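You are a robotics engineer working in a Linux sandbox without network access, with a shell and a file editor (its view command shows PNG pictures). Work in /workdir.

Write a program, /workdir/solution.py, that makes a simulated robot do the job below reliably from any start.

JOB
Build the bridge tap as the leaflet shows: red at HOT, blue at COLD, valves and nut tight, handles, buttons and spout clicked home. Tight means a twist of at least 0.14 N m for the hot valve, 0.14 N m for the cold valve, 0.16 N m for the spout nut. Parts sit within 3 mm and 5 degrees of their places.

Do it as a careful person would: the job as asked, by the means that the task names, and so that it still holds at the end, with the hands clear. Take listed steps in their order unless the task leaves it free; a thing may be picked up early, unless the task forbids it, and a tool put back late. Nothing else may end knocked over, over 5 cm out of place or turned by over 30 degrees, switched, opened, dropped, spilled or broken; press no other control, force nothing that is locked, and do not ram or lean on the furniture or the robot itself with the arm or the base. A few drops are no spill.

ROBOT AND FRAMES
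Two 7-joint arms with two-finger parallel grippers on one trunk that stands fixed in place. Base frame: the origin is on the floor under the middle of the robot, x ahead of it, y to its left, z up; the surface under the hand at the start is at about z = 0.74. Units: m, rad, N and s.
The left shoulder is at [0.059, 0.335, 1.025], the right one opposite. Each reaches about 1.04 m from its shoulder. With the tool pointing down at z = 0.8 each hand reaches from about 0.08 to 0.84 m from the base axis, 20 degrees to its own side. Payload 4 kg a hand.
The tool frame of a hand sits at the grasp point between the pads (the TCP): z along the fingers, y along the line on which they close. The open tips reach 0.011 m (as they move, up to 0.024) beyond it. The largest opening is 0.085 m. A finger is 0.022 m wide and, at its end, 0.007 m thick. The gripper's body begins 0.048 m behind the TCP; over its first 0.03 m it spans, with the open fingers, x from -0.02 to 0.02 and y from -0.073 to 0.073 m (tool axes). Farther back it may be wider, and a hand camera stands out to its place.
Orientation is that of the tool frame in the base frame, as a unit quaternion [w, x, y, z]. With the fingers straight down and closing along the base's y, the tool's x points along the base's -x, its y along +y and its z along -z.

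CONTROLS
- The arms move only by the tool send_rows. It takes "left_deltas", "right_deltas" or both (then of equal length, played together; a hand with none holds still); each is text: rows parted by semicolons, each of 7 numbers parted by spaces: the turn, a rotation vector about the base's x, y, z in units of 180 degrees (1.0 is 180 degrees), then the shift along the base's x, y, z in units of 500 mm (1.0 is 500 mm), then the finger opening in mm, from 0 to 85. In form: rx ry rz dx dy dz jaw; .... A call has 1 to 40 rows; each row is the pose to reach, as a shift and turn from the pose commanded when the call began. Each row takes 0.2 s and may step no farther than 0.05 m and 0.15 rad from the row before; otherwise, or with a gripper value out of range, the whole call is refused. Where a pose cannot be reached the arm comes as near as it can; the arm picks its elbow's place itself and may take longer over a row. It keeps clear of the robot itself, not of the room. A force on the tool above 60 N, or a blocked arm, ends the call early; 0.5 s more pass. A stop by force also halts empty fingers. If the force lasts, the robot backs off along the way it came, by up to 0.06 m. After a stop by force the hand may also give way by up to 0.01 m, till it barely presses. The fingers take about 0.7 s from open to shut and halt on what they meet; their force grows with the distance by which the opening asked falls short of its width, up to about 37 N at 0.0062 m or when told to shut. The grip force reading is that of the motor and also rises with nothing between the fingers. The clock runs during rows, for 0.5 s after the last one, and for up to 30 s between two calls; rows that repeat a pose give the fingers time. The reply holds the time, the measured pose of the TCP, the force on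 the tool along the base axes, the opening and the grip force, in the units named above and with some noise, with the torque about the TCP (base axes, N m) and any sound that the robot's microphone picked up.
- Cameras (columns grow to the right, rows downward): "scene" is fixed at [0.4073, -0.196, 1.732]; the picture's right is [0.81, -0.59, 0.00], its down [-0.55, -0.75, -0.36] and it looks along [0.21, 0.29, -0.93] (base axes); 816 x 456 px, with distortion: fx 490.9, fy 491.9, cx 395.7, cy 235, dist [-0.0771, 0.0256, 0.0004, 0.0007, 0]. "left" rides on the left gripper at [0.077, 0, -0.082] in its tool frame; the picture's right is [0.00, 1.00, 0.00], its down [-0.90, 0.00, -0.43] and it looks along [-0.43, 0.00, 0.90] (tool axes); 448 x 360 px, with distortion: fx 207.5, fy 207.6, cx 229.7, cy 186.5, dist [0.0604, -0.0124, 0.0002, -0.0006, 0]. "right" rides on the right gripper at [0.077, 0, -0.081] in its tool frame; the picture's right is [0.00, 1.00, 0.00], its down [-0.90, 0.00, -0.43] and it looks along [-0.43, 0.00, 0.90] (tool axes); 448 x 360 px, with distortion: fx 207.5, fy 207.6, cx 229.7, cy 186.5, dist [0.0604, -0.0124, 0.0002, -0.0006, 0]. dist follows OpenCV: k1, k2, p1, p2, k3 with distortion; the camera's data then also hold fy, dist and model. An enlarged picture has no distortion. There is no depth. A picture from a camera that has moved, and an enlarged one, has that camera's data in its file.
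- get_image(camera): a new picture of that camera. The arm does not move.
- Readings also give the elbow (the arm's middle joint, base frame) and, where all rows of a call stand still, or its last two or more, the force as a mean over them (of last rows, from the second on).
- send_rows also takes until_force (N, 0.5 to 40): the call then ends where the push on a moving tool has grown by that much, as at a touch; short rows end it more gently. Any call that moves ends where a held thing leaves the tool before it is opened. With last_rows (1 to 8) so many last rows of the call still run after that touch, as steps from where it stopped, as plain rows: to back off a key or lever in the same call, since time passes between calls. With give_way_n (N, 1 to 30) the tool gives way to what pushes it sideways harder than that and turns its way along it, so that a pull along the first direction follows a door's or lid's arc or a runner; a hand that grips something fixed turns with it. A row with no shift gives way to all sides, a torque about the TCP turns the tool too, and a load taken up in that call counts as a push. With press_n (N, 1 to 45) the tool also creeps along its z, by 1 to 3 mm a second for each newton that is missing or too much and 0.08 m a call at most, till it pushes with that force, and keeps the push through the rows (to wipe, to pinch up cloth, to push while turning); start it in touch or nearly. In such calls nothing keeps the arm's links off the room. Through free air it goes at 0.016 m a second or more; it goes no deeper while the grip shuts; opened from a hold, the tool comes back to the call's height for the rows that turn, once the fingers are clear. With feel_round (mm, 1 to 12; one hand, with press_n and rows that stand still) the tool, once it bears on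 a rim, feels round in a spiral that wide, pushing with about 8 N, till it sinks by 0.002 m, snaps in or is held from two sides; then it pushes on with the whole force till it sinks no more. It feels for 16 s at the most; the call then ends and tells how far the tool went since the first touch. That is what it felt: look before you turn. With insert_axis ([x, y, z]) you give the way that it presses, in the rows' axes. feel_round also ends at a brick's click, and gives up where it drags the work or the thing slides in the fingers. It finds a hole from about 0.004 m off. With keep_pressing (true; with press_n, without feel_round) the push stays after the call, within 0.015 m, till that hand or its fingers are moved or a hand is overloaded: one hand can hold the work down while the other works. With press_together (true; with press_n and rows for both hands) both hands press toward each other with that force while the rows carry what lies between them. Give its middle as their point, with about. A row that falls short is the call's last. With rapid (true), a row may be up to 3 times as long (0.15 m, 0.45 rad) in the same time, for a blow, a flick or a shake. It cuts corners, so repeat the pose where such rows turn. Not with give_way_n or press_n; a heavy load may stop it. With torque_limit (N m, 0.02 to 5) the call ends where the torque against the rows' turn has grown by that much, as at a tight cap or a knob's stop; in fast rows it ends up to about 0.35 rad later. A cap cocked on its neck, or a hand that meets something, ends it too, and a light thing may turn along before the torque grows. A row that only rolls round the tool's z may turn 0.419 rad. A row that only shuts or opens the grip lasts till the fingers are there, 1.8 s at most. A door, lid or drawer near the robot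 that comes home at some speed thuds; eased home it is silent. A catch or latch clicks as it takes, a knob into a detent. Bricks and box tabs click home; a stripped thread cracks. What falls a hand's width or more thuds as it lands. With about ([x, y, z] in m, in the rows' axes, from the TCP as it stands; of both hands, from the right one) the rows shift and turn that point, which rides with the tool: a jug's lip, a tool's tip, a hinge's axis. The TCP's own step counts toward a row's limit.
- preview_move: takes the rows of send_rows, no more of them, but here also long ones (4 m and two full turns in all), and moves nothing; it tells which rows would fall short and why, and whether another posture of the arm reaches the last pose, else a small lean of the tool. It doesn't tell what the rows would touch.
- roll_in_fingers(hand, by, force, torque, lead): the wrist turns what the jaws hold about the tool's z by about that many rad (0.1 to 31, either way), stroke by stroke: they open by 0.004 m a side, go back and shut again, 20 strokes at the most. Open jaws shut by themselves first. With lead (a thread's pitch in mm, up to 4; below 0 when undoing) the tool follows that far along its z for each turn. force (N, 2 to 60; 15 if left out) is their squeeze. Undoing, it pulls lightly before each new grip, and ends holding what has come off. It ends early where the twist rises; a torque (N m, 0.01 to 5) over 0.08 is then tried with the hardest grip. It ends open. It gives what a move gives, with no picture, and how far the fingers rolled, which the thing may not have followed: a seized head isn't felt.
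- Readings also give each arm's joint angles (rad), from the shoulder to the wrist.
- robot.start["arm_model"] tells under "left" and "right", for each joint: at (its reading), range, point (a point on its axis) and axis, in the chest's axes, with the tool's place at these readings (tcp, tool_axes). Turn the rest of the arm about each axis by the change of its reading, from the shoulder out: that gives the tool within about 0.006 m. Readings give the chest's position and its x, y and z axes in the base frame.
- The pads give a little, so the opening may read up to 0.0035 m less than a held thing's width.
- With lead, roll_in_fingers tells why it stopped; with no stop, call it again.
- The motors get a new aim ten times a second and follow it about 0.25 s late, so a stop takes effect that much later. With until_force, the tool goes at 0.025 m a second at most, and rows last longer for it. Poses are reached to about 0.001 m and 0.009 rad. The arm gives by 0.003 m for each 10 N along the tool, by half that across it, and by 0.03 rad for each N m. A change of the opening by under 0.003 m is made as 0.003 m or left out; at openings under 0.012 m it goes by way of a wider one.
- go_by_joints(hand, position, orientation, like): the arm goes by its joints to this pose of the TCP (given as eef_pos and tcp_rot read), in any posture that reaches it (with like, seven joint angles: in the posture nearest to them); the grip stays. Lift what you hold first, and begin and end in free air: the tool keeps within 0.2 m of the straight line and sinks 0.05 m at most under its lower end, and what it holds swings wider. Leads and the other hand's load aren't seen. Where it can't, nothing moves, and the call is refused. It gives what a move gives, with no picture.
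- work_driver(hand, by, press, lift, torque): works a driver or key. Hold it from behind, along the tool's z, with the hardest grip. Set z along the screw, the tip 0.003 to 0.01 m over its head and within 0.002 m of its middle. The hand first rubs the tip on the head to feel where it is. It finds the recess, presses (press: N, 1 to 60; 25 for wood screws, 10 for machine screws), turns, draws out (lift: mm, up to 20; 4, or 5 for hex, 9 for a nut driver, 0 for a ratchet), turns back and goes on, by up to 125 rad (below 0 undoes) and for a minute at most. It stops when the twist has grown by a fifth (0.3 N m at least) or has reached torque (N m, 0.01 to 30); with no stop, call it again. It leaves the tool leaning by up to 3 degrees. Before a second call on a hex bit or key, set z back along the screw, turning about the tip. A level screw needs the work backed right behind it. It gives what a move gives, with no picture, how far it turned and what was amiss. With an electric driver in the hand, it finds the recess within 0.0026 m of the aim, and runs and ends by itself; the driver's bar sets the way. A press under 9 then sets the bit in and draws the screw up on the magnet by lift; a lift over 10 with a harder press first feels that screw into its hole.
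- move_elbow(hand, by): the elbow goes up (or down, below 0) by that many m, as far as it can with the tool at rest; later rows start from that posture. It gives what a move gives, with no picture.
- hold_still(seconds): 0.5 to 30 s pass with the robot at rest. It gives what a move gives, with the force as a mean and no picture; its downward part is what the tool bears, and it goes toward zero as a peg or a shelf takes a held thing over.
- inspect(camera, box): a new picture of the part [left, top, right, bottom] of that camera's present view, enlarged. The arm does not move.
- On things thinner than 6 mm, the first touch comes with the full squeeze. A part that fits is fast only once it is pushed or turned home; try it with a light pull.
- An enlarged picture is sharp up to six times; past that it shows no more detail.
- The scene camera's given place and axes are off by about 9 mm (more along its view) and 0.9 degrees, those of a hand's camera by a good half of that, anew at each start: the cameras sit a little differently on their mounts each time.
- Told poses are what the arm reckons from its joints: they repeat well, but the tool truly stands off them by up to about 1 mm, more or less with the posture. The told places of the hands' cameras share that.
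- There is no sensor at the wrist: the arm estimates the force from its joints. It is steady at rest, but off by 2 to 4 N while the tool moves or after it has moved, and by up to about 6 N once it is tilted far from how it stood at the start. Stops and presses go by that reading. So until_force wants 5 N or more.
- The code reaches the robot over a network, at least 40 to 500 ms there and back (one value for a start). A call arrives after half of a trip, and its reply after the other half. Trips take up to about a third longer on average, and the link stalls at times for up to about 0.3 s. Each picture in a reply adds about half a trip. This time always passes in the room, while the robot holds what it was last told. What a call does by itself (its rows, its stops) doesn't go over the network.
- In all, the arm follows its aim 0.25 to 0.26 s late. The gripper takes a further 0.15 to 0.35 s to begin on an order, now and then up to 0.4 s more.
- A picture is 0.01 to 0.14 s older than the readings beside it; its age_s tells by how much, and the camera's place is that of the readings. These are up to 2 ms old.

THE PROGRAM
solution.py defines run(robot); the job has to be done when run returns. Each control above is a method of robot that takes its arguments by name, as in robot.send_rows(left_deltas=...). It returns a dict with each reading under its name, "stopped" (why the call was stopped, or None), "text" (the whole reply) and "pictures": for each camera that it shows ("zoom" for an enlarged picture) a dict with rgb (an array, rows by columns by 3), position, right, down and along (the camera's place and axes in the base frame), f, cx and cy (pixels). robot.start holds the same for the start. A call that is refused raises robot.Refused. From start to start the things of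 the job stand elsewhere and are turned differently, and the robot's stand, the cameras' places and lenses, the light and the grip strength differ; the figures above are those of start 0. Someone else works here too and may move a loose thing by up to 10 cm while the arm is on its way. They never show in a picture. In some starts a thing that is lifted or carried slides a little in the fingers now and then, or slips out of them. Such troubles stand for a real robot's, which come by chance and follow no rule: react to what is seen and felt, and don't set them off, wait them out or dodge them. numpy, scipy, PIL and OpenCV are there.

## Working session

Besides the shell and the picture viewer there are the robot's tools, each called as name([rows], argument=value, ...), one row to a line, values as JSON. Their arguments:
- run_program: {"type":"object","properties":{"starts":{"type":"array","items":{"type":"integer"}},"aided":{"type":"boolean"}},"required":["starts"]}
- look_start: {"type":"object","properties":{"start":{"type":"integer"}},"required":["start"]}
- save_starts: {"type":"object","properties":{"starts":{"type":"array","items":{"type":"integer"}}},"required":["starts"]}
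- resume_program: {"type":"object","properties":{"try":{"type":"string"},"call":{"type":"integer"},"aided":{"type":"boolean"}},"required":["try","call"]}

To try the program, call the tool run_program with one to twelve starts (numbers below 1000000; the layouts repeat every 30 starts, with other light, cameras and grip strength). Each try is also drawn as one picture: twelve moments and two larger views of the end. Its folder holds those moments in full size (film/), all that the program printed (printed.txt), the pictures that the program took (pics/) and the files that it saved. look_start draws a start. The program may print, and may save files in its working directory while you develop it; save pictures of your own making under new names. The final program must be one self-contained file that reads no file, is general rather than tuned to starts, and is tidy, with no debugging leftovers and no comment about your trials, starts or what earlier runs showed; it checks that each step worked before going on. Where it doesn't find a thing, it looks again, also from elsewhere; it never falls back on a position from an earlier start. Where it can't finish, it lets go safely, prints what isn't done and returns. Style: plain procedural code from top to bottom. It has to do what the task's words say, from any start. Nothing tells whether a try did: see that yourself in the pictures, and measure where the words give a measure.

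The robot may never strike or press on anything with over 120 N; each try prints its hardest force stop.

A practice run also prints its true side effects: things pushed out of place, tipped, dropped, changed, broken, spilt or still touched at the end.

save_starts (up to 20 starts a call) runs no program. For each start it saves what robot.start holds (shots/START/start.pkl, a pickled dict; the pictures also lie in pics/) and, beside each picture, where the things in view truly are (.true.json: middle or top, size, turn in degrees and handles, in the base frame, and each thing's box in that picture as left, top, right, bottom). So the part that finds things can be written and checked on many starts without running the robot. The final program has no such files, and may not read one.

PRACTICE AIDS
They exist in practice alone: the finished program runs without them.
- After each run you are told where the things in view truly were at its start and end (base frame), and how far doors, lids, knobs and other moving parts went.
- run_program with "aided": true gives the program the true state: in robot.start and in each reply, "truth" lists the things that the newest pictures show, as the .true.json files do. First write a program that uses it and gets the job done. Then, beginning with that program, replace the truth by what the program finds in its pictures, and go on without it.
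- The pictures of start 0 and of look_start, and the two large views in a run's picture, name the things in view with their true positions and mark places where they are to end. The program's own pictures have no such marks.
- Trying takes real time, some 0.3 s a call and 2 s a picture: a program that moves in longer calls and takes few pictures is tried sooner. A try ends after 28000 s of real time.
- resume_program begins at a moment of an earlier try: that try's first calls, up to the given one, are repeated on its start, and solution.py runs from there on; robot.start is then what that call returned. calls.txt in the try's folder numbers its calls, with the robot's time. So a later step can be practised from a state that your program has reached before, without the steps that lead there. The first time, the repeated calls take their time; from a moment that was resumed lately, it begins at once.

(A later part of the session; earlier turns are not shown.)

```bash
cd /workdir && cat dev/p4_plan.py
```

```text
# ---------------------------------------------------------------- the parts, and room for the hands

def in_metres(**sizes):
    return {name: np.multiply(size, MM) for name, size in sizes.items()}


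# width: between the pads. Above a part's own foot: floor, the lowest that the fingers may go; hem, the highest
# that they may go from below; sunk, the top of its holder. Its foot above the body's: stored; entry, where it
# first meets the tap; rest, where it comes to lie; seat, where it is home.
KINDS = {
    "valve": in_metres(width=(20, 29), floor=24, hem=34, sunk=20, stored=2, entry=62, rest=49, seat=42),
    "shroud": in_metres(width=(37, 43), floor=5, hem=18, sunk=0, stored=0, entry=102, rest=62, seat=62),
    "ring": in_metres(width=(38, 44), floor=1.8, hem=6.2, sunk=0, stored=0, entry=83, rest=66, seat=66),
    "nut": in_metres(width=(37, 43), floor=4, hem=13, sunk=0, stored=0, entry=83, rest=79.5, seat=74),
    "handle": in_metres(width=(20, 26), floor=17.5, hem=6, sunk=0, stored=0, entry=102, rest=89.5, seat=88),
    "button": in_metres(width=(18, 24), floor=7.8, hem=13.5, sunk=6, stored=16, entry=114, rest=109.5, seat=108),
    "spout": in_metres(width=(14, 21), floor=38, hem=80, sunk=30, stored=0, entry=90, rest=62, seat=60),
}
LEAFLET = [("valve", "red"), ("valve", "blue"), ("shroud", "blue"), ("shroud", "red"), ("ring", None), ("nut", None),
           ("handle", "blue"), ("handle", "red"), ("button", "blue"), ("button", "red"), ("spout", None)]
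COLOURED = ("valve", "handle", "button")
SYMMETRY = {"handle": np.pi / 2, "spout": 2 * np.pi}
# The gripper's body, its neck, its camera and the wrist, in the tool's axes.
HAND_BOXES = [np.array([[-0.02, -0.073, -0.078], [0.02, 0.073, -0.048]]),
              np.array([[-0.042, -0.045, -0.16], [0.042, 0.045, -0.078]]),
              np.array([[0.04, -0.03, -0.125], [0.105, 0.03, -0.066]]),
              np.array([[-0.055, -0.055, -0.36], [0.055, 0.055, -0.16]])]
LEANS = np.r_[0:0.3:0.06, 0.3:1.6:0.1]
HEADROOM = 0.035
AZIMUTHS = np.arange(24) * np.pi / 12


def on_tap(part, height):
    """The pose of a part at its site; the spout reaches out over the labels."""
    foot = STATE["sites"][part["side"]] + KINDS[part["kind"]][height] * UP
    return STATE["tap"] @ frame(foot, turn(np.pi * (part["kind"] == "spout") * UP))


def built_at(side):
    """The shape and pose of what stands at one of the tap's three sites so far, the topmost part first."""
    site, shape = STATE["tap"] @ frame(STATE["sites"][side]), SHAPES["column" if side else "boss"]
    for part in STATE["parts"]:
        if part["fitted"] and part["side"] == side:
            shape = moved(SHAPES[part["kind"]], np.linalg.inv(site) @ on_tap(part, "seat")) + shape
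    return shape, site


def built_tap():
    """The shape of the tap as it is so far, in its own axes, the middle site first."""
    sites = [built_at(side) for side in (None, "red", "blue")]
    return [solid for shape, site in sites for solid in moved(shape, np.linalg.inv(STATE["tap"]) @ site)]


def holder(kind, pose):
    """The wood round a part that stands in a holder."""
    sunk, stored = KINDS[kind]["sunk"], KINDS[kind]["stored"]
    inside = sunk and pose[2, 2] > 0.99 and abs(pose[2, 3] - STATE["tap"][2, 3] - stored) < 0.005
    return [([rod(24, (0, 0, -stored / MM), (0, 0, sunk / MM))], pose)] if inside else []


def obstacles(but=None):
    """Points on all that stands on the board; a lost part is taken to be where it was last."""
    clouds = [place(STATE["tap"], BODY_SKIN)] + STATE["fixtures"]
    for part in STATE["parts"]:
        pose = on_tap(part, "seat") if part["fitted"] else part["last"] if part["pose"] is None else part["pose"]
        if pose is not None and part is not but:
            clouds.append(place(pose, SKINS[part["kind"]]))
    return np.vstack(clouds)


def hand_boxes(opening):
    return np.array(finger_boxes(opening) + HAND_BOXES)


def lowest(pose, boxes):
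    return (place(pose, boxes.mean(1))[:, 2] - (boxes[:, 1] - boxes[:, 0]) / 2 @ np.abs(pose[2, :3])).min()


def gap(pose, boxes, points):
    """The smallest distance between the points and boxes that ride with the tool."""
    q = local(pose, points)
    q = q[np.all((q > boxes.min((0, 1)) - 0.02) & (q < boxes.max((0, 1)) + 0.02), axis=1), None]
    return np.linalg.norm(np.maximum(np.maximum(boxes[:, 0] - q, q - boxes[:, 1]), 0), axis=-1).min(initial=0.02)


def travel(hand, pose, opening=None, step=0.04, load=None):
    """Go up, across above whatever stands on the way, and down to a pose."""
    start, points = STATE[hand]["aim"], obstacles(load)
    boxes = np.vstack([hand_boxes(width) for width in {float(reading(hand, "grip_width")), opening or 0.0}])
    if load:
        cloud = place(load["held"], SKINS[load["kind"]])
        boxes = np.vstack([boxes, [[cloud.min(0), cloud.max(0)]]])
    for height in min(start[2, 3], pose[2, 3]) + np.arange(0, 0.25, 0.012):
        ends = [within_reach(hand, shifted(p, (height - p[2, 3]) * UP)) if p[2, 3] < height else p for p in (start, pose)]
        if all(gap(p, boxes, points) > 0.013 and lowest(p, boxes) > STATE["tap"][2, 3] + HEADROOM
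               for p in ends[:1] + route(hand, ends[0], ends[1:], 0.02)):
            break
    return go(hand, *ends, pose, opening=opening, step=step)


def come_over(point, distance, **how):
    """Bring the nearer hand's camera to see a point from a distance, or from farther where the hand needs room."""
    hand, points = nearest_hand(point), obstacles()
    use(hand)
    for extra in np.arange(0, 0.15, 0.02):
        pose = viewpoint(hand, point, distance + extra, **how)
        if gap(pose, hand_boxes(0.085), points) > 0.015:
            break
    travel(hand, pose, opening=0.085)
    return hand


def open_width(kind):
    return KINDS[kind]["width"][1] + 0.012


def grip_frame(kind, azimuth, lean=0.0, slide=0.0, roll=0.0):
    """The tool's pose for holding a part, in the part's axes.

    The fingers' lowest edge is at the part's floor, but for a slide along their tips. A roll of half a turn puts
    the camera on the other side.
    """
    axes = pointing(azimuth, lean)
    ahead = np.interp(lean, [0, 0.6, np.pi / 2], [-0.011, -0.002, 0.005])
    edge = turn(azimuth * UP) @ [ahead, 0, KINDS[kind]["floor"]]
    position = edge + (0.011 - slide) * axes[:, 0] - fingertip(KINDS[kind]["width"].mean()) * axes[:, 2]
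    return frame(position, axes @ turn(roll * UP))


def standoff(kind, grip):
    """How far the tool has to back away from a grip for the fingers to be well clear of the part."""
    q = local(grip, SKINS[kind])
    return 0.042 - q[(np.abs(q[:, 0]) < 0.02) & (np.abs(q[:, 1]) < 0.04), 2].min()


def strain(hand, pose):
    """How awkward a pose is for an arm, with room to lift from it; infinite where it is out of reach."""
    turned_by, span = abs(twist(hand, pose)), stretch(hand, shifted(pose, 0.03 * UP))
    if not 0.33 < span < FULL_STRETCH or turned_by > 2.7 or wrist_bend(hand, pose) > 1.9:
        return np.inf
    return 0.1 * turned_by + (2 - 2 * abs(pose[2, 2])) * turned_by ** 2 * 0.2 + 2 * max(span - 0.68, 0) + max(turned_by - 2.1, 0)


def crowding(kind, pose, points, ground):
    """How close the open hand comes to anything at a pose; infinite where it would touch."""
    boxes = hand_boxes(open_width(kind))
    bottom = lowest(pose, boxes)
    if bottom < ground + MM or lowest(pose, boxes[2:3]) < ground + 0.008 or lowest(pose, boxes[5:]) < ground + 0.008:
        return np.inf
    points = points[points[:, 2] > bottom]
    room = min(gap(pose, boxes[:6], points), gap(pose, boxes[6:], points) / 4)
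    return np.inf if room < 1.5 * MM else 200 * max(0.005 - room, 0)


def best_delivery(hand, part, grip, points):
    """The least cost, and the turn of the part about its axis, with which the hand can set it in."""
    kind, rest = part["kind"], on_tap(part, "rest")
    spins = np.arange(0, 6, SYMMETRY[kind]) if kind in SYMMETRY else AZIMUTHS
    drop = (KINDS[kind]["entry"] - KINDS[kind]["rest"] - 0.018) * UP
    best = np.inf, 0.0
    for cost, spin in sorted((strain(hand, shifted(pose @ grip, drop)), spin) for spin, pose in zip(spins, spun(rest, spins))):
        if cost < best[0]:
            best = min(best, (cost + crowding(kind, spun(rest, [spin])[0] @ grip, points, STATE["tap"][2, 3]), spin))
    return best


def grasp_options(part, flip, liking):
    """The cost, hand and grip of each way to take a part, from its top or, flipped, from its foot; cheapest first."""
    options = []
    for azimuth, lean, slide, roll in itertools.product(AZIMUTHS, LEANS, (0, 0.004, 0.008), (0, np.pi)):
        grip = flip @ grip_frame(part["kind"], azimuth, lean, slide, roll)
        grasp = part["pose"] @ grip
        untried = all(np.abs(grasp - missed).max() > 0.3 for missed in part["missed"])
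        if untried and abs(grasp[2, 1]) < 0.4 and (lean > 0.3 or slide == roll == 0):
            slant = liking * max(lean, np.arccos(np.clip(-grasp[2, 2], -1, 1)))
            cost = slant + 5 * abs(grasp[2, 1]) + 100 * slide + 0.2 * roll
            options += [(cost + strain(hand, grasp), hand, grip) for hand in HANDS]
    return sorted(options, key=first)


def plan_grasp(part, deliver=True):
    """The hand and the grip that best take a part, or None: to bring it to its place, or else to lay it better."""
    kind, pose, others = part["kind"], part["pose"], obstacles(part)
    own = place(pose, SKINS[kind])
    points, ground = np.vstack([others, own]), min(own[:, 2].min(), STATE["tap"][2, 3])
    if deliver or not upturned(pose):
        options = grasp_options(part, np.eye(4), 3)
    else:
        options = grasp_options(part, frame((KINDS[kind]["floor"] + KINDS[kind]["hem"]) * UP, turn([np.pi, 0, 0])), -3)
    best = np.inf, None
    for cost, hand, grip in options:
        if cost < best[0]:
            cost += crowding(kind, pose @ grip, points, ground)
        if cost < best[0]:
            best = min(best, (cost + (deliver and best_delivery(hand, part, grip, others)[0]), (hand, grip)), key=first)
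    return best[1]


def upturned(pose):
    return pose[2, 2] < -0.4


def free_spots(points):
    """The roomiest spots of the board, among those half way between the places where things stood."""
    spots = [(a + b) / 2 for a, b in itertools.combinations(STATE["homes"], 2)]
    return sorted(spots, key=lambda spot: -np.linalg.norm(points[:, :2] - spot[:2], axis=1).min())[:12]


def plan_release(hand, part):
    """The tool's pose for laying the held part on a free spot: as it lay, or as near upright as can be if upturned."""
    kind, points, ground = part["kind"], obstacles(part), STATE["tap"][2, 3]
    boxes, cloud = hand_boxes(open_width(kind)), place(part["held"], SKINS[kind])
    wanted = 0 if upturned(part["pose"]) else np.arccos(np.clip(part["pose"][2, 2], -1, 1))
    options = []
    for azimuth, lean in itertools.product(AZIMUTHS, np.arange(-0.9, 1.5, 0.05)):
        pose = frame(axes=pointing(azimuth, lean))
        bottom = place(pose, cloud)[:, 2].min()
        clear = min(bottom, lowest(pose, boxes), lowest(pose, boxes[2:3]) - 0.007, lowest(pose, boxes[5:]) - 0.007)
        tilt = np.arccos(np.clip((pose @ part["held"])[2, 2], -1, 1))
        pose = shifted(pose, (ground + 0.002 - clear) * UP - place(pose, cloud.mean(0)) * [1, 1, 0])
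        options.append((6 * abs(tilt - wanted) + 100 * (bottom - clear), pose))
    best, spots = (np.inf, None), free_spots(points)
    for (cost, pose), (rank, spot) in itertools.product(sorted(options, key=first), enumerate(spots)):
        pose = shifted(pose, spot * [1, 1, 0])
        if cost < best[0]:
            cost += 0.03 * rank + strain(hand, pose)
        if cost < best[0] and gap(pose, np.array([[cloud.min(0), cloud.max(0)]]), points) > 0.005:
            best = min(best, (cost + crowding(kind, pose, points, ground), pose), key=first)
    return best[1]
```

```bash
cd /workdir && cat dev/p5_survey.py
```

```text
# ---------------------------------------------------------------- finding things

# Where the hands look, in turn, until all is found: the middles of patches of the table within their reach.
PATCHES = [(0.69, 0.18), (0.69, -0.18), (0.56, -0.3), (0.56, 0.3), (0.55, 0), (0.78, 0), (0.72, 0.36), (0.72, -0.36)]


def overlook(point):
    """Bring the nearer hand high over a point; gives the hand and four views of the patch round it."""
    distance = np.linalg.norm((point - STATE[nearest_hand(point)]["shoulder"])[:2])
    hand = come_over(point, 0.33, lean=np.interp(distance, [0.45, 0.8], [0.25, 0.65]), above=0.1)
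    return hand, [look(hand, point + [x, y, 0], 0.125) for x in (-0.085, 0.085) for y in (-0.1, 0.1)]


def hints(views, shape, rests, count):
    """The likeliest poses of a shape in several views, with their scores."""
    found = [best_of(view, shape, [pose], 0.004) for view in views for _, pose in scan(view, shape, rests)[:count]]
    return sorted(found, key=first, reverse=True)


def find_tap(level, heights):
    """Find the body by its middle, its turn by its columns, and its sides by its labels."""
    shape = built_tap()
    for x, y in [(0.66, 0)] + PATCHES:
        hand, views = overlook(np.array([x, y, level + 0.05]))
        for _, pose in hints(views, built_at(None)[0], [frame((0, 0, level))], 2)[:4]:
            view = look(hand, place(pose, BOSS_TOP), 0.13)
            poses = [p for height in heights for p in spun(shifted(pose, height * UP), np.arange(0, np.pi, 0.035))]
            quality, pose = measure([view], shape, poses, 0.02, effort=fit)
            if quality > GOOD_FIT and read_labels(view, frame(pose[:3, 3], turn(bearing(pose[:3, 0]) * UP))):
                return True
    return False


def colour_of(view, kind, pose):
    if kind in COLOURED:
        return "red" if redness(view, place(pose, circle(0.008, middle_of(SHAPES[kind])[2], 24))) > 0.05 else "blue"
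    return None


def suits(part, kind, colour):
    return part["kind"] == kind and (kind not in COLOURED or part["side"] == colour)


def stored_pose(kind):
    return frame((0, 0, STATE["tap"][2, 3] + KINDS[kind]["stored"]))


def identify(view, point):
    """The quality, kind and pose of the upright part that best explains what a view shows at a point."""
    results = []
    for kind, rest in ((kind, stored_pose(kind)) for kind in KINDS):
        shape = SHAPES[kind][:2]
        middle = place(rest, middle_of(shape))
        pose = shifted(rest, on_plane(view, project(view, point), middle[2]) - middle)
        quality, pose = measure([view], shape, [pose], 0.016, holder(kind, pose), fit)
        results.append((quality, kind, pose))
    return max(results, key=first)


def find_turn(kind, pose, others=()):
    """Go and look at a cross or a spout whose axis is known; gives the quality and its whole pose."""
    reach = np.linalg.norm(SKINS[kind][:, :2], axis=1).max()
    centre = place(pose, SKINS[kind].mean(0) * UP)
    hand = come_over(centre, 0.13 + 1.6 * reach, lean=0.2 + 5 * reach)
    view = look(hand, centre, 1.1 * reach + 0.012)
    return measure([view], SHAPES[kind], spun(pose, np.arange(0, SYMMETRY[kind], 0.04)), 0.01, others)


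def survey(point):
    """Note every part still unaccounted for that stands upright in a patch."""
    hand, views = overlook(point)
    wanted = [part for part in STATE["parts"] if part["pose"] is None]
    found = [(score, place(pose, middle_of(SHAPES[kind]))) for kind in {part["kind"] for part in wanted}
             for score, pose in hints(views, SHAPES[kind][:2], [stored_pose(kind)], 3)]
    examined = [place(part["pose"], middle_of(SHAPES[part["kind"]])) for part in STATE["parts"] if part["pose"] is not None]
    sightings = []
    for score, middle in sorted(found, key=first, reverse=True):
        beside_tap = np.any(np.abs(local(STATE["tap"], middle)[:2]) > (0.06, 0.125))
        if score > 0.36 and beside_tap and all(np.linalg.norm((middle - other)[:2]) > 0.024 for other in examined):
            examined.append(middle)
            view = look(hand, middle, 0.04)
            quality, kind, pose = identify(view, middle)
            sightings.append((quality, kind, colour_of(view, kind, pose), pose))
    for quality, kind, colour, pose in sorted(sightings, key=first, reverse=True):
        takers = [part for part in wanted if part["pose"] is None and suits(part, kind, colour)]
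        taken = any(part["pose"] is not None and np.linalg.norm(part["pose"][:2, 3] - pose[:2, 3]) < 0.02 for part in STATE["parts"])
        if quality > GOOD_FIT and takers and not taken:
            takers[0]["pose"] = pose
            STATE["homes"].append(pose[:3, 3])
            STATE["fixtures"] += [place(at, skin(wood)) for wood, at in holder(kind, pose)]
    for part in wanted:
        if part["pose"] is not None and part["kind"] in SYMMETRY:
            quality, pose = find_turn(part["kind"], part["pose"], holder(part["kind"], part["pose"]))
            part["pose"] = pose if quality > 0.4 else None


def find_parts():
    for x, y in PATCHES:
        if any(part["pose"] is None for part in STATE["parts"]):
            survey(np.array([x, y, STATE["tap"][2, 3] + 0.02]))


# ---------------------------------------------------------------- finding what has been moved or has fallen

def scene_view():
    """The fixed camera's picture, without distortion, with both arms at rest."""
    for hand in HANDS:
        park(hand)
        unwind(hand)
    rows, columns = STATE["robot"].start["pictures"]["scene"]["rgb"].shape[:2]
    picture = act("inspect", camera="scene", box=[0, 0, columns, rows])["pictures"]["zoom"]
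    return make_view(picture, STATE["scene error"] @ camera_pose(picture), np.zeros(6), (tool_pose("left"), 0.085))


def calibrate_scene():
    """Find how the fixed camera really sits, by the body and the parts where the hands have seen them."""
    view, things = scene_view(), [(BODY, STATE["tap"])]
    things += [(SHAPES[part["kind"]][:2], part["pose"]) for part in STATE["parts"] if part["pose"] is not None]
    shape = [solid for solids, pose in things for solid in moved(solids, pose)]
    quality, pose = fit_hard([view], shape, best_of(view, shape, [frame()], 0.07)[1], [0.02] * 6)
    if quality > 0.3:
        STATE["scene error"] = np.linalg.inv(pose)


def changes(before, view, size):
    """The points of the table where two of the fixed camera's views differ by a thing of some size."""
    height = STATE["tap"][2, 3] + 0.012
    blur = 0.4 * size * view["f"] / (view["camera"][2, 3] - height)
    change = np.linalg.norm(cv2.GaussianBlur(view["image"] - before["image"], (0, 0), 1), axis=-1)
    change = cv2.GaussianBlur(np.clip(change - 3 * np.median(change), 0, 1.5), (0, 0), blur)
    peaks = np.argwhere((change == cv2.dilate(change, np.ones((7, 7)))) & (change > 0.1))
    points = [on_plane(view, pixel[::-1], height) for pixel in peaks]
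    return [point for point in points if 0.3 < point[0] < 0.95 and abs(point[1]) < 0.5]


def ways_to_lie(kind):
    """Turns of a part that sample all the ways in which it may come to lie."""
    if kind == "spout":
        return [turn(a * UP) @ turn([side, 0, 0]) for side in (-1.57, -1.2, 0, 1.2, 1.57) for a in np.arange(0, 6.28, 0.1)]
    spins = np.arange(0, SYMMETRY[kind], 0.27) if kind in SYMMETRY else [0]
    return [turn(a * UP) @ turn([0, tilt, 0]) @ turn(spin * UP) for tilt in np.linspace(0, np.pi, 13) for spin in spins
            for a in np.linspace(0, 2 * np.pi, int(1 + 26 * np.sin(tilt)), endpoint=False)]


def centre_of(kind, pose):
    return place(pose, CENTRES[kind])


def likely_poses(views, kind, point, reach):
    """The poses, in any way of lying and at any height that there is near a point, that best explain some views."""
    shape, points, ground = SHAPES[kind], obstacles(), STATE["tap"][2, 3]
    near = points[np.linalg.norm((points - point)[:, :2], axis=1) < reach + 0.01, 2] - ground
    step = min(SIZES[kind] / 22, 2.5 * MM)
    coarse = [shrunk(view, min(local(view["camera"], point)[2] / view["f"] / step, 1)) for view in views]
    shifts = np.moveaxis(np.mgrid[-reach:reach:step, -reach:reach:step, -0.015:0.016:1.5 * step], 0, -1)
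    shifts = shifts.reshape(len(shifts), -1, 3)
    found = []
    for level in ground + np.arange(0.002, min(near.max(initial=0), 0.11) + 0.015, 0.03):
        centre = np.append(point[:2], level + CENTRES[kind][2])
        pixels = np.array([project(view, centre + shifts) - project(view, centre) for view in coarse])
        for axes in ways_to_lie(kind):
            foot = np.append((point - axes @ CENTRES[kind])[:2], level - (SKINS[kind] @ axes[2]).min())
            found.append(search_together(coarse, shape, frame(foot, axes), shifts, pixels))
    found.sort(key=first, reverse=True)
    upright = [pose for _, pose in found if pose[2, 2] > 0.95]
    return upright[:6] + [pose for _, pose in found if pose[2, 2] <= 0.95][:40]


def accounted_for(kind, pose):
    """Whether the body or another part is known to be where this one seems to be."""
    shapes = [built_at(side) for side in STATE["sites"]]
    shapes += [(SHAPES[part["kind"]], part["pose"]) for part in STATE["parts"] if part["pose"] is not None]
    marks = [place(pose, middle_of(SHAPES[kind])), pose[:3, 3]]
    if any(np.linalg.norm((place(at, middle_of(shape)) - mark) * [1, 1, 0.7]) < 0.004 for shape, at in shapes for mark in marks):
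        return True
    probes = local(pose, place(STATE["tap"], BODY_SKIN))[:, None] + 0.0015 * np.vstack([np.eye(3), -np.eye(3)])
    return sum(within(solid, local(solid["frame"], probes)).all(1).sum() for solid in SHAPES[kind]) > 3


def may_be(part, view, pose):
    """Whether a thing at a pose can be this part."""
    kind = part["kind"]
    shows_top = unit(view["camera"][:3, 3] - pose[:3, 3]) @ pose[:3, 2] > 0.7
    return not accounted_for(kind, pose) and (not shows_top or suits(part, kind, colour_of(view, kind, pose)))


def two_views(point, distance, radius):
    """Views of a point from aslant and from above."""
    return [look(come_over(point, distance, lean=lean, aside=aside * np.sign(point[1])), point, radius)
            for lean, aside in ((0.8, 0.4), (0.1, 0))]


def best_pose(views, part, poses):
    """The quality and pose that come of fitting a part to some views from several poses."""
    kind, tap = part["kind"], [(built_tap(), STATE["tap"])]
    for scale, keep, effort in ((0.5, 8, fit), (1, 2, fit), (1, 1, fit_hard)):
        copies = [shrunk(view, scale) for view in views]
        found = [effort(copies, SHAPES[kind], pose, LOOSE, tap + holder(kind, pose))[:2] for pose in poses]
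        found = sorted((f for f in found if may_be(part, views[-1], f[1])), key=first, reverse=True)[:keep]
        poses = [pose for _, pose in found]
    return found[0] if found else (0, None)


def locate(part, point):
    """Look for a part that lies near a point in any way; gives its pose or None."""
    kind, size, poses = part["kind"], SIZES[part["kind"]], []
    for reach in (0.03 + 0.4 * size, 0.01 + 0.4 * size):
        views = two_views(point, 0.19 + size, size + reach + 0.005)
        quality, pose = best_pose(views, part, poses + likely_poses(views, kind, point, reach))
        if not 0.38 < quality < SURE_FIT:
            break
        point, poses = centre_of(kind, pose), [pose]
    return pose if quality > 0.58 else None


def places_to_look(part):
    """Where a missing part may be: where the table has just changed, where it was last, and all over the table."""
    last = STATE["tap"][:3, 3] if part["last"] is None else centre_of(part["kind"], part["last"])
    view, ranked = scene_view(), [(0.5, last)]
    for age, before in ((0, STATE["scenes"][-1]), (0.6, STATE["scenes"][0])):
        for point in changes(before, view, SIZES[part["kind"]]):
            emptied = any(np.linalg.norm((point - home)[:2]) < 0.014 for home in STATE["homes"])
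            built_on = age > 0 and np.all(np.abs(local(STATE["tap"], point)[:2]) < (0.05, 0.12))
            ranked.append((age + np.linalg.norm((point - last)[:2]) + (emptied or built_on), point))
    seen = []
    for _, point in sorted(ranked, key=first)[:16]:
        if all(np.linalg.norm((point - other)[:2]) > 0.015 for other in seen):
            seen.append(point)
            yield point
    for x, y in [last[:2]] + PATCHES:
        survey(np.array([x, y, STATE["tap"][2, 3] + 0.02]))
        if part["pose"] is not None:
            yield centre_of(part["kind"], part["pose"])


def find_again(part):
    for point in places_to_look(part):
        if part["pose"] is None:
            part["pose"] = locate(part, point)
        if part["pose"] is not None:
            return True
    return False
```

```bash
cd /workdir && cat dev/p6_steps.py dev/p7_fast.py dev/p8_run.py
```

```text
# ---------------------------------------------------------------- taking and setting in

def holding(hand, kind):
    low, high = KINDS[kind]["width"]
    return low < reading(hand, "grip_width") < high


def empty(hand):
    return reading(hand, "grip_width") < 0.003


def small_turns(kind, reach):
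    return np.arange(-reach, reach + 0.01, 0.04) if kind in SYMMETRY else [0]


def middle_seen(kind):
    """The point of a part to look at from the fingers."""
    return np.array([0, 0, KINDS[kind]["floor"] + 0.004])


def close_look(hand, part):
    """Measure a loose part from near by; tells whether it is there."""
    kind, pose = part["kind"], part["pose"]
    view = look(hand, place(pose, middle_seen(kind)), max(0.045, 0.9 * SIZES[kind]))
    quality, pose = measure([view], SHAPES[kind], spun(pose, small_turns(kind, 0.16)), 0.015, holder(kind, pose))
    if quality > GOOD_FIT:
        part["pose"] = pose
    return quality > GOOD_FIT


def lose(part, pose):
    """Note that a part has to be looked for, starting at a pose."""
    part.update(pose=None, last=pose)


def fallen(part, pose):
    """Where a part that falls from a pose comes down."""
    points, foot = obstacles(part), pose[:3, 3]
    under = points[(np.linalg.norm((points - foot)[:, :2], axis=1) < 0.012) & (points[:, 2] < foot[2]), 2]
    return shifted(pose, (under.max(initial=STATE["tap"][2, 3]) - foot[2]) * UP)


def close_on(hand, part, grip):
    """From its standoff, bring the open hand round a part and shut it; tells whether it holds the part."""
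    pose, away = part["pose"] @ grip, standoff(part["kind"], grip)
    if go_exactly(hand, backed(pose, away - 0.012), pose):
        nudge(hand, opening=0)
    part["held"] = np.linalg.inv(tool_pose(hand)) @ part["pose"]
    part["held"][1, 3] = 0
    if holding(hand, part["kind"]) and STATE[hand]["opening"] == 0:
        return True
    part["missed"].append(pose)
    let_go(hand, part)
    return False


def approach(hand, part, grip):
    use(hand)
    travel(hand, within_reach(hand, backed(part["pose"] @ grip, standoff(part["kind"], grip))), open_width(part["kind"]))


def sight_site(hand, part, carried):
    """Measure where the part's site stands, as this hand sees it past the part; tells whether it shows."""
    shape, pose = built_at(part["side"])
    view = look(hand, place(pose, middle_of(shape)), 0.04)
    others = [(SHAPES[part["kind"]], carried)]
    quality, found, _ = fit([view], shape, best_of(view, shape, [pose], 0.012, others=others)[1], LEVEL, others)
    if quality > 0.4:
        STATE["tap"] = shifted(STATE["tap"], found[:3, 3] - pose[:3, 3])
    return quality > 0.4


def sight_held(hand, part):
    """Measure how the part sits in the fingers; tells whether it is still there."""
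    kind, shape = part["kind"], SHAPES[part["kind"]]
    if not holding(hand, kind):
        return False
    view = look(hand, place(tool_pose(hand) @ part["held"], middle_seen(kind)), max(0.036, 0.7 * SIZES[kind]))
    tool = view["fingers"][0]
    expected, best = tool @ part["held"], (0, None)
    # A part may have slid between the pads, and turned about the line on which they close.
    for tips, reach, spread in (([0], 0.005, 0.002), (np.arange(-0.5, 0.51, 0.1), 0.015, 0.005)):
        poses = [turned(pose, tip * tool[:3, 1], place(pose, middle_seen(kind)))
                 for tip in tips for pose in spun(expected, small_turns(kind, 0.12))]
        for pose in best_of(view, shape, poses, reach, level=False)[1], expected:
            if best[0] < SURE_FIT:
                best = max(best, fit_hard([view], shape, pose, [spread] * 3 + [0.1] * 3, prior=expected), key=first)
    if best[0] > GOOD_FIT:
        part["held"] = np.linalg.inv(tool) @ best[1]
    return best[0] > GOOD_FIT


def hover_pose(part, spin, height):
    return spun(shifted(on_tap(part, "entry"), height * UP), [spin])[0] @ np.linalg.inv(part["held"])


def foot_height(hand, part):
    return (tool_pose(hand) @ part["held"])[2, 3] - STATE["tap"][2, 3]


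def set_in(hand, part):
    """Carry the held part to its site and lower it until it rests there."""
    sizes = KINDS[part["kind"]]
    spin = best_delivery(hand, part, np.linalg.inv(part["held"]), obstacles(part))[1]
    near = hover_pose(part, spin, 0.025)
    aside = turn(heading(near) * UP) @ [-0.045, 0, 0] + on_tap(part, "rest")[:3, :3] @ SKINS[part["kind"]].mean(0) * [1, 1, 0]
    travel(hand, within_reach(hand, shifted(near, aside)), step=0.035, load=part)
    if not sight_held(hand, part) or not sight_site(hand, part, tool_pose(hand) @ part["held"]):
        return False
    go(hand, hover_pose(part, spin, 0.012), hover_pose(part, spin, 0.008), step=0.025)
    if not sight_held(hand, part) or not go_exactly(hand, hover_pose(part, spin, 0.003), within=0.7 * MM):
        return False
    low_enough = min(sizes["rest"] + 0.003, (sizes["rest"] + sizes["entry"]) / 2)
    rows = int(6 + (sizes["entry"] - sizes["rest"]) / 0.003)
    press(hand, 8, rows)
    if foot_height(hand, part) > low_enough:
        nudge(hand, rows=5, press_n=10, insert_axis=[0, 0, -1], feel_round=3)
        press(hand, 8, rows)
    return foot_height(hand, part) < low_enough


def let_go(hand, part):
    """Open the fingers and draw them back along the tool's axis."""
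    unload(hand)
    nudge(hand, opening=open_width(part["kind"]))
    go(hand, backed(STATE[hand]["aim"], standoff(part["kind"], np.linalg.inv(part["held"]))), step=0.025)


def put_down(hand, part, pose):
    """Lower the held part, with the tool going to a pose or as near to it as it bears, and let go of it."""
    height = KINDS[part["kind"]]["sunk"] + 0.012
    travel(hand, within_reach(hand, shifted(pose, height * UP)), step=0.03, load=part)
    if not empty(hand):
        nudge(hand, pose[:3, 3] - STATE[hand]["aim"][:3, 3], rows=int(height / 0.004), until_force=8)
    lose(part, fallen(part, tool_pose(hand) @ part["held"]))
    let_go(hand, part)


def sight_placed(part, height):
    """Look at a part on the tap; tells whether it stands upright at its site at that height, and notes its pose."""
    kind, expected, views = part["kind"], on_tap(part, height), []
    centre, site = centre_of(kind, expected), [built_at(part["side"])]
    for aside, lean in ((0, 0.05 + 3 * SIZES[kind]), (0.5, 0.6)):
        hand = come_over(centre, 0.14 + SIZES[kind], aside=aside * np.sign(centre[1]), lean=lean)
        views.append(look(hand, centre, 0.8 * SIZES[kind] + 0.022))
        if kind == "spout" and len(views) == 1:
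            continue
        quality, pose = measure(views, SHAPES[kind], spun(expected, small_turns(kind, 0.4)), 0.008, site)
        if quality > GOOD_FIT and abs(pose[2, 3] - expected[2, 3]) < 0.003 and pose[2, 2] > np.cos(0.07):
            part["pose"] = pose
            STATE["tap"] = shifted(STATE["tap"], (pose[:3, 3] - expected[:3, 3]) * [1, 1, 0])
            return True
    lose(part, expected)
    return False


def take(part, hand, grip):
    """Pick a part up; where that fails, it is left to be looked for again."""
    approach(hand, part, grip)
    if close_look(hand, part) and close_on(hand, part, grip):
        return True
    lose(part, part["pose"])
    return False


def lift(hand, part):
    unload(hand)
    go(hand, shifted(STATE[hand]["aim"], (KINDS[part["kind"]]["sunk"] + 0.01) * UP), step=0.015)


def lay_better(part):
    """Move a part that can't be brought from where and how it lies to a free spot, turning it over if need be."""
    plan = plan_grasp(part, deliver=False)
    if plan is None:
        lose(part, part["pose"])
    elif take(part, *plan):
        hand, grip = plan
        lift(hand, part)
        pose = plan_release(hand, part)
        put_down(hand, part, part["pose"] @ grip if pose is None else pose)


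def bring(part):
    """Take a part and set it in at its site. Where that fails, it is left to be looked for again."""
    plan = plan_grasp(part)
    if plan is None:
        return lay_better(part)
    if not take(part, *plan):
        return
    hand = plan[0]
    for _ in range(3):
        lift(hand, part)
        if holding(hand, part["kind"]) and set_in(hand, part):
            let_go(hand, part)
            part["pose"] = on_tap(part, "rest")
            return sight_placed(part, "rest")
        if empty(hand):
            return lose(part, fallen(part, tool_pose(hand) @ part["held"]))
    part["missed"].append(part["pose"] @ plan[1])
    put_down(hand, part, part["pose"] @ np.linalg.inv(part["held"]))
    find_tap(STATE["tap"][2, 3], [0])


# ---------------------------------------------------------------- making fast

STROKE = 4 * np.pi / 3
PITCH = 1.5 * MM
TIGHT = 0.3
PUSHES = (15, 25, 35, 45)
SQUARE = np.radians(2)


def screw_home(part):
    """Turn a part that rests on its thread clockwise, stroke by stroke; tells whether it came tight."""
    kind, pose = part["kind"], part["pose"]
    hand, opening = nearest_hand(pose[:3, 3]), KINDS[kind]["width"][1] + 0.009
    start = frame(pose[:3, 3]) @ grip_frame(kind, outward(hand, pose[:3, 3]) + STROKE / 2)
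    use(hand)
    travel(hand, backed(start, standoff(kind, grip_frame(kind, 0))), opening)
    thread, lead = KINDS[kind]["rest"] - KINDS[kind]["seat"], PITCH * STROKE / (2 * np.pi)
    for sunk in np.arange(0, thread + 2 * lead, lead):
        if not go_exactly(hand, shifted(start, -min(sunk, thread) * UP)):
            return False
        # The first stroke presses lightly, so that the thread takes.
        sink = lead + 0.002 * (sunk == 0)
        steps = np.arange(12) / 11
        if send(hand, [(-STROKE * t * UP, -sink * t * UP, 0) for t in steps], torque_limit=1.3 * TIGHT)["stopped"]:
            break
        send(hand, [(STROKE * t * UP, (sink - lead) * t * UP, opening) for t in steps])
    for _ in range(3):
        reply = act("roll_in_fingers", hand=hand, by=7, force=20, torque=TIGHT, lead=PITCH / MM)
        STATE[hand].update(aim=tool_pose(hand), opening=float(reading(hand, "grip_width")))
        if reply["stopped"]:
            break
    go(hand, shifted(STATE[hand]["aim"], 0.04 * UP), step=0.02)
    return "twist" in str(reply["stopped"])


def skew(part):
    """The turn that a cross or a spout on the tap still needs."""
    if part["kind"] not in SYMMETRY:
        return 0.0
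    return wrap(bearing(on_tap(part, "seat")[:3, 0]) - bearing(part["pose"][:3, 0]), SYMMETRY[part["kind"]])


def push(hand):
    """Push down harder and harder, until something clicks."""
    for force in PUSHES:
        if not STATE["clicked"]:
            press(hand, force)
    for _ in range(2):
        if not STATE["clicked"] and 35 < reading(hand, "force")[2] < 50:
            nudge(hand, -0.003 * UP, rows=4)


def set_square(part):
    """Turn a cross or a spout on the tap in line with the body; the spout is pushed home by its collar too."""
    plan = plan_grasp(part)
    if plan is None:
        return
    hand, grip = plan
    approach(hand, part, grip)
    if close_on(hand, part, grip):
        foot, angle = part["pose"][:3, 3], bearing(part["pose"][:3, 0])
        go(hand, *(frame(foot, turn((angle + t * skew(part)) * UP)) @ grip for t in (0.5, 1)))
        if part["kind"] == "spout":
            push(hand)
        let_go(hand, part)


def push_home(part):
    """Push on a part's top with shut fingertips."""
    top = place(part["pose"], middle_of(SHAPES[part["kind"]]))
    hand = nearest_hand(top)
    use(hand)
    pose = frame(top + (fingertip(0) + 0.003) * UP, pointing(outward(hand, top)))
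    travel(hand, backed(pose, 0.02), 0)
    if go_exactly(hand, pose):
        push(hand)
    unload(hand)
    go(hand, backed(pose, 0.03), step=0.02)


def make_fast(part):
    """Do the next thing that a part resting at its site needs; tells whether it is then home."""
    kind = part["kind"]
    if kind in ("shroud", "ring"):
        return True
    if kind in ("valve", "nut"):
        part["fast"] = screw_home(part)
    elif not STATE["clicked"] and (kind == "spout" or abs(skew(part)) > SQUARE):
        set_square(part)
    elif not STATE["clicked"]:
        push_home(part)
    part["fast"] |= STATE["clicked"]
    return sight_placed(part, "seat") and part["fast"]


# ---------------------------------------------------------------- the job

def at_site(part):
    """Whether a part stands upright on its own site, at least as low as it sinks by itself."""
    shift = part["pose"][:3, 3] - on_tap(part, "rest")[:3, 3]
    return np.linalg.norm(shift[:2]) < 0.004 and -0.01 < shift[2] < 0.003 and part["pose"][2, 2] > np.cos(0.07)


def fit_part(part):
    """Bring one part to its place and make it fast; tells whether that worked."""
    STATE["clicked"] = False
    STATE["scenes"].append(scene_view())
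    for _ in range(12):
        if part["pose"] is None and not find_again(part):
            return False
        if at_site(part):
            if make_fast(part):
                return True
        elif part["fast"]:
            return False
        else:
            bring(part)
    return False


def begin(robot):
    parts = [{"kind": kind, "side": side, "pose": None, "last": None, "missed": [], "fast": False, "fitted": False}
             for kind, side in LEAFLET]
    STATE.clear()
    STATE.update(robot=robot, readings=dict(robot.start), busy=None, clicked=False, parts=parts, fixtures=[], homes=[],
                 scenes=[], tap=frame((0, 0, TABLE)), sites={"red": (0, SPAN, 0), "blue": (0, -SPAN, 0), None: (0, 0, 0)})
    STATE["scene error"] = frame()
    for hand in HANDS:
        STATE[hand] = describe_hand(robot.start, hand)


def build():
    for hand in HANDS:
        unwind(hand)
    STATE["scenes"].append(scene_view())
    if not any(find_tap(TABLE + 0.01, np.arange(-0.02, 0.021, 0.01)) and calibrate() for _ in range(3)):
        print("The tap's body was not found.")
        return
    find_parts()
    calibrate_scene()
    for part in STATE["parts"]:
        part["fitted"] = fit_part(part)
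        if not part["fitted"]:
            return


def run(robot):
    begin(robot)
    build()
    for hand in HANDS:
        park(hand)
    for part in STATE["parts"]:
        if not part["fitted"]:
            print("Not done:", {"red": "hot ", "blue": "cold ", None: ""}[part["side"]] + part["kind"])
```

```bash
cd /workdir && cat dev/hooks.py dev/drops.py dev/dv.py dev/reg.py dev/build.sh dev/ed.py; cat dev/refine5.py
```

```text
# ================================================================ DEV ONLY
import pickle, sys, time, traceback
np.set_printoptions(suppress=True, linewidth=200, precision=4)
LOG = []
TRUTH = {}
_act, _look, _fit, _measure, _identify, _press, _fit_part, _run, _locate, _changes, _plan, _lose, _screw = act, look, fit, measure, identify, press, fit_part, run, locate, changes, plan_grasp, lose, screw_home
def callers(skip=2):
    return [f.name for f in traceback.extract_stack()[:-skip] if f.filename == __file__ or "solution" in f.filename]
def now():
    return "#%d %.0fs" % (STATE.get("calls", 0), STATE["readings"].get("clock", 0))
def act(control, **arguments):
    reply = _act(control, **arguments)
    STATE["calls"] = STATE.get("calls", 0) + 1
    seen = {}
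    truth = reply.get("truth", None) if control == "inspect" else None
    for t in truth or []:
        seen.setdefault(t["name"], []).append(t)
    TRUTH.update(seen)
    extra = {k: v for k, v in reply.items() if k in ("stopped", "heard", "fingers rolled") and v is not None}
    if extra and control not in ("inspect", "get_image"):
        print("   !", now(), [c for c in callers() if c not in ("send", "nudge", "go")][-2:], str(extra).replace("; the commanded pose is now the measured one", "")[:170])
    LOG.append(dict(n=STATE["calls"], control=control, arguments=arguments, truth=truth, tag=callers(),
                    reply={k: v for k, v in reply.items() if k not in ("pictures", "truth", "text")},
                    aims={h: STATE[h]["aim"].copy() for h in HANDS}))
    return reply
def look(hand, point, radius):
    view = _look(hand, point, radius)
    LOG[-1].update(hand=hand, point=np.array(point), mount=np.array(STATE[hand]["mount"]), fingers=view["fingers"], told=view["told"],
                   tap=STATE["tap"].copy(), fits=[], parts=[dict(p) for p in STATE["parts"]])
    view["n"], view["entry"] = STATE["calls"], LOG[-1]
    return view
def kind_of(shape):
    return next((k for k, s in SHAPES.items() if s[0] is shape[0]), "site")
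def say(pose):
    return "%s tilt %.0f>%.0f yaw %.1f" % ((pose[:3, 3] * 1e3).round(1), np.degrees(np.arccos(np.clip(pose[2, 2], -1, 1))), np.degrees(bearing(pose[:3, 2])) * (abs(pose[2, 2]) < 0.9998), np.degrees(bearing(pose[:3, 0])))
def note(tag, view, kind, quality, pose):
    view["entry"]["fits"].append((tag, kind, quality, pose))
    print("  %-12s %s %-6s q %.2f" % (tag, now(), kind, quality), say(pose), nearest_true(kind, pose))
NAMES = {"shroud": "valve shroud", "ring": "bearing ring", "nut": "spout nut", "spout": "swivel spout", "site": "tap body", "boss": "tap body"}
def nearest_true(kind, pose):
    ts = [t for n, l in TRUTH.items() for t in l if n == NAMES.get(kind) or (kind not in NAMES and n.endswith(kind))]
    if not ts: return ""
    t = min(ts, key=lambda t: np.linalg.norm(np.array(t["centre"][:2]) - pose[:2, 3]))
    return "| %s %s y%s t%s" % (t["centre"], t["foot_top_z"][0], t["yaw"], t["tilt"])
def fit(views, shape, pose, spread, others=(), prior=None):
    r = _fit(views, shape, pose, spread, others, prior)
    if sys._getframe(1).f_code.co_name == "sight_site": note("sight_site", views[0], kind_of(shape), r[0], r[1])
    return r
_fit_hard, _best_pose, _sight_held, _release = fit_hard, best_pose, sight_held, plan_release
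def sight_held(hand, part):
    global fit_hard
    tries, before = [], part["held"].copy()
    def spy(views, *a, **k):
        tries.append((*_fit_hard(views, *a, **k), views[0])); return tries[-1][:2]
    fit_hard = spy
    try: r = _sight_held(hand, part)
    finally: fit_hard = _fit_hard
    if tries:
        q, pose, view = max(tries, key=first); note("sight_held%d" % len(tries), view, part["kind"], q, pose)
        d = place(part["held"], middle_seen(part["kind"])) - place(before, middle_seen(part["kind"])); a = rotation_vector(part["held"][:3, :3] @ before[:3, :3].T)
        if np.abs(d).max() > 0.0015 or np.abs(a[:2]).max() > 0.035: print("   SLID", (d * 1e3).round(1), np.degrees(a).round(1))
    return r
def measure(views, shape, poses, reach, others=(), effort=_fit_hard):
    r = _measure(views, shape, poses, reach, others, effort)
    c = callers()[-1]
    if c != "identify":
        note(c, views[-1], kind_of(shape), *r)
    return r
def best_pose(views, part, poses):
    r = _best_pose(views, part, poses)
    if r[1] is not None:
        views[0]["entry"]["fits"].append(("best_pose", part["kind"], *r)); note("best_pose", views[1], part["kind"], *r)
    return r
def plan_release(hand, part):
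    t = time.process_time(); r = _release(hand, part)
    print("  release", r is not None and (say(r @ part["held"]), "tool tilt %.2f" % np.arccos(-r[2, 2])), "cpu %.1f" % (time.process_time() - t))
    return r
def identify(view, point):
    r = _identify(view, point)
    note("identify", view, r[1], r[0], r[2])
    return r
def locate(part, point):
    t = time.process_time()
    r = _locate(part, point)
    print("  LOCATE", now(), part["kind"], point.round(3), "found" if r is not None else "none", "cpu %.0f" % (time.process_time() - t))
    return r
def changes(before, view, size):
    r = _changes(before, view, size); print("  CHANGES", now(), [p[:2].round(3).tolist() for p in r]); return r
def plan_grasp(part, deliver=True):
    t = time.process_time(); r = _plan(part, deliver)
    print("  plan", deliver, r and (r[0], "lean %.2f cam %.2f tilt %.2f twist %.2f" % (np.arccos(np.clip(-r[1][2, 2], -1, 1)), r[1][2, 0], np.arccos(np.clip(-(part["pose"] @ r[1])[2, 2], -1, 1)), twist(r[0], part["pose"] @ r[1]))), "cpu %.1f" % (time.process_time() - t))
    return r
def lose(part, pose):
    print("  LOST", now(), part["kind"], centre_of(part["kind"], pose).round(3), callers()[-1:], [float(reading(h, "grip_width")) for h in HANDS]); _lose(part, pose)
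def screw_home(part):
    t = STATE["readings"]["clock"]; n = len(LOG); r = _screw(part)
    print("  screwed", r, now(), "took %.0f" % (STATE["readings"]["clock"] - t), "strokes", sum("torque_limit" in e["arguments"] for e in LOG[n:])); return r
def brief(hand, tag=""):
    r = STATE["readings"]
    print(tag, now(), hand, r[hand + "_eef_pos"], "F", r[hand + "_force"], "w", r[hand + "_grip_width"])
def true(*names):
    print("      truth", [(t["name"], t["centre"], t["foot_top_z"], t["yaw"], t["tilt"]) for n in names for t in TRUTH.get(n, [])])
def press(hand, force, rows=5):
    _press(hand, force, rows)
    held = [p for p in STATE["parts"] if "held" in p and not p["fitted"]]
    brief(hand, "  press %d foot %s" % (force, ["%.1f" % (foot_height(hand, p) / MM) for p in held[-1:] if STATE[hand]["opening"] == 0 and holding(hand, p["kind"])]))
def dump():
    pickle.dump(dict(log=LOG, state={k: v for k, v in STATE.items() if k not in ("robot", "readings", "scenes")}), open("log.pkl", "wb"))
def checkpoint(name):
    pickle.dump({k: v[:1] if k == "scenes" else v for k, v in STATE.items() if k != "robot"}, open("state_%s.pkl" % name, "wb"))
def restore(robot, path):
    STATE.clear(); STATE.update(pickle.load(open(path, "rb"))); STATE["robot"] = robot; STATE["readings"].update(robot.start)
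def fit_part(part):
    k = [p is part for p in STATE["parts"]].index(True)
    print("PART", k, part["kind"], part["side"], now()); checkpoint(k)
    return _fit_part(part)
def run(robot):
    try:
        _run(robot)
    finally:
        dump()
        print("\n" * 0 + "END", now(), "".join("+" if p["fitted"] else "-" for p in STATE["parts"]))


# ================================================================ DEV ONLY: forced drops
_go = go
RNG = np.random.default_rng()
def go(hand, *waypoints, opening=None, step=0.04):
    c = callers()[-2:]
    part = next((p for p in STATE["parts"] if not p["fitted"]), None)
    if c == ["set_in", "travel"] and not part.get("dropped"):
        part["dropped"] = True
        arm = STATE[hand]
        poses = route(hand, arm["aim"], waypoints, step)[:40]
        k = int(RNG.integers(min(3, len(poses) - 1), len(poses) + 1))
        aim = arm["aim"]
        rows = [(rotation_vector(p[:3, :3] @ aim[:3, :3].T), p[:3, 3] - aim[:3, 3], 0 if i < k - 3 else open_width(part["kind"])) for i, p in enumerate(poses[:k])]
        send(hand, rows)
        nudge(hand, rows=2)
        print("  DROP", now(), part["kind"], "row", k, "of", len(poses), "foot", (tool_pose(hand) @ part["held"])[:3, 3].round(3))
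        _go(hand, shifted(arm["aim"], 0.03 * UP))
        nudge(hand, opening=0)
        return False
    return _go(hand, *waypoints, opening=opening, step=step)
"""offline helpers"""
import json,pickle,sys,glob,time
from PIL import Image
for _f in sorted(glob.glob('/workdir/dev/p[0-9]_*.py')): exec(open(_f).read())
np.set_printoptions(suppress=True,linewidth=190,precision=4)
def loadpic(path):
    d=json.load(open(path+'.json')); d['rgb']=np.array(Image.open(path+'.png').convert('RGB')); return d
def loadrun(name):
    d=pickle.load(open(f'/workdir/runs/{name}/log.pkl','rb'))
    pics=sorted(glob.glob(f'/workdir/runs/{name}/pics/*_zoom.json'))
    ins=[e for e in d['log'] if e['control']=='inspect']
    pics=pics[len(pics)-len(ins):]
    for e,p in zip(ins,pics): e['path']=p[:-5]
    d['by']={e['n']:e for e in d['log']}; d['looks']=ins
    return d
def viewof(e,mount=None):
    v=make_view(loadpic(e['path']),e['told'],e['mount'] if mount is None else mount,e.get('fingers')); v['n']=e['n']; return v
def draw(view,items,scale=2,others=(),text=None):
    im=cv2.resize(np.clip(view['rgb'],0,255).astype(np.uint8),None,fx=scale,fy=scale,interpolation=cv2.INTER_CUBIC)
    for shape,pose in items:
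        p,t=outline(view,shape,pose,others,pixels=5)
        for u,v in project(view,place(pose,p)):
            if abs(u)<5000 and abs(v)<5000: cv2.circle(im,(int(round((u+.5)*scale-.5)),int(round((v+.5)*scale-.5))),1 if scale>1 else 0,(0,255,0),-1)
    if text is not None: cv2.putText(im,str(text),(3,14),0,0.5,(255,255,0),1)
    return im
def sheet(ims,cols,path='/workdir/pics/a.png'):
    h=max(i.shape[0] for i in ims); w=max(i.shape[1] for i in ims); rows=(len(ims)+cols-1)//cols
    m=np.zeros((rows*h,cols*w,3),np.uint8)
    for k,i in enumerate(ims): m[(k//cols)*h:(k//cols)*h+i.shape[0],(k%cols)*w:(k%cols)*w+i.shape[1]]=i
    Image.fromarray(m).save(path)
exec(open('/workdir/dev/dv.py').read())
import collections
R=collections.defaultdict(list)
for name in sys.argv[1:]:
    d=loadrun(name); STATE.update(d['state'])
    for e in d['looks']:
        if not e.get('fits'): continue
        v=None
        for tag,kind,q,pose in e['fits']:
            tag=tag.rstrip('0123456789')
            if tag not in ('close_look','sight_held','sight_placed','identify','sight_site','find_turn') or q<0.45: continue
            v=v or viewof(e); STATE['tap']=e['tap']; STATE['parts']=e['parts']
            part=next((p for p in e['parts'] if not p['fitted']),None)
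            if tag=='sight_site':
                shape=built_at(part['side'])[0]; others=[(SHAPES[part['kind']],v['fingers'][0]@part['held'])]; kind='for '+part['kind']
            else:
                shape=SHAPES[kind][:2] if tag=='identify' else SHAPES[kind]
                others=[built_at(part['side'])] if tag=='sight_placed' else [] if tag=='sight_held' else holder(kind,pose)
            q2,p2,m=fit([v],shape,pose,FREE if tag=='sight_held' or pose[2,2]<.9999 else LEVEL,others)
            n=len(outline(v,shape,pose,others)[0])
            R[tag,kind].append((q,q2,np.linalg.norm(place(p2,middle_of(shape))-place(pose,middle_of(shape)))*1e3,n))
for k in sorted(R):
    a=np.array(R[k]); print('%-14s %-12s n=%2d old q %.2f (min %.2f) new %.2f (min %.2f) moved max %.2f pts min %d'%(*k,len(a),a[:,0].mean(),a[:,0].min(),a[:,1].mean(),a[:,1].min(),a[:,2].max(),a[:,3].min()))
#!/bin/bash
# usage: build.sh [extra dev files...]
cd /workdir && cat dev/p[0-9]_*.py "$@" > solution.py && python3 -m py_compile solution.py && wc -l solution.py
def sub(path,a,b,cnt=1):
    path='/workdir/dev/'+path
    s=open(path).read(); assert a in s,(path,a); open(path,'w').write(s.replace(a,b,cnt))
def between(path,a,b,new):
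    path='/workdir/dev/'+path
    s=open(path).read(); i=s.index(a); j=len(s) if b is None else s.index(b,i); open(path,'w').write(s[:i]+new+s[j:])
__name__='x'
exec(open('/workdir/dev/refine.py').read())
def spout(p):
    R=p['R']; A=[(R-R*np.cos(a),0,p['H']+R*np.sin(a)) for a in np.linspace(0,np.pi,19)]
    return [lathe([(0,p['c0']),(p['rc'],p['c0']),(p['rc'],p['c1']),(p['r'],p['c2']),(0,p['c2'])]),rod(p['r'],(0,0,p['c2']),A[0],rims=False),
            lathe([(0,0),(p['r0'],0),(p['rs'],p['hs']),(p['rs'],p['c0']),(0,p['c0'])]),
            lathe([(0,p['o0']),(p['ro'],p['o0']),(p['ro'],p['o1']),(0,p['o1'])],(2*R,0,0)),rod(p['r'],(2*R,0,p['o1']),A[-1],rims=False)]+[rod(p['r'],a,b,rims=False) for a,b in zip(A,A[1:])]
p=dict(R=55,H=89,r=9,c0=30,c1=33.6,c2=35.2,rc=12.5,r0=7,rs=8.3,hs=1.5,o0=70,o1=84,ro=10.6)
data=[]
d=loadrun('019_start16')
for n in (482,507,683,710,735,474,480,499,528,457):
    e=d['by'][n]; data.append([viewof(e),e['fits'][0][3],FREE,[],0])
d=loadrun('019_start24')
for n in (453,465,393):
    e=d['by'][n]; data.append([viewof(e),e['fits'][0][3],FREE,[],0])
refine(spout,p,data,(.6,.5,.4,.3,.15,.1))
sheet([draw(it[0],[(spout(p),it[1])],2) for it in (data[0],data[2],data[5],data[10])],2)
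```

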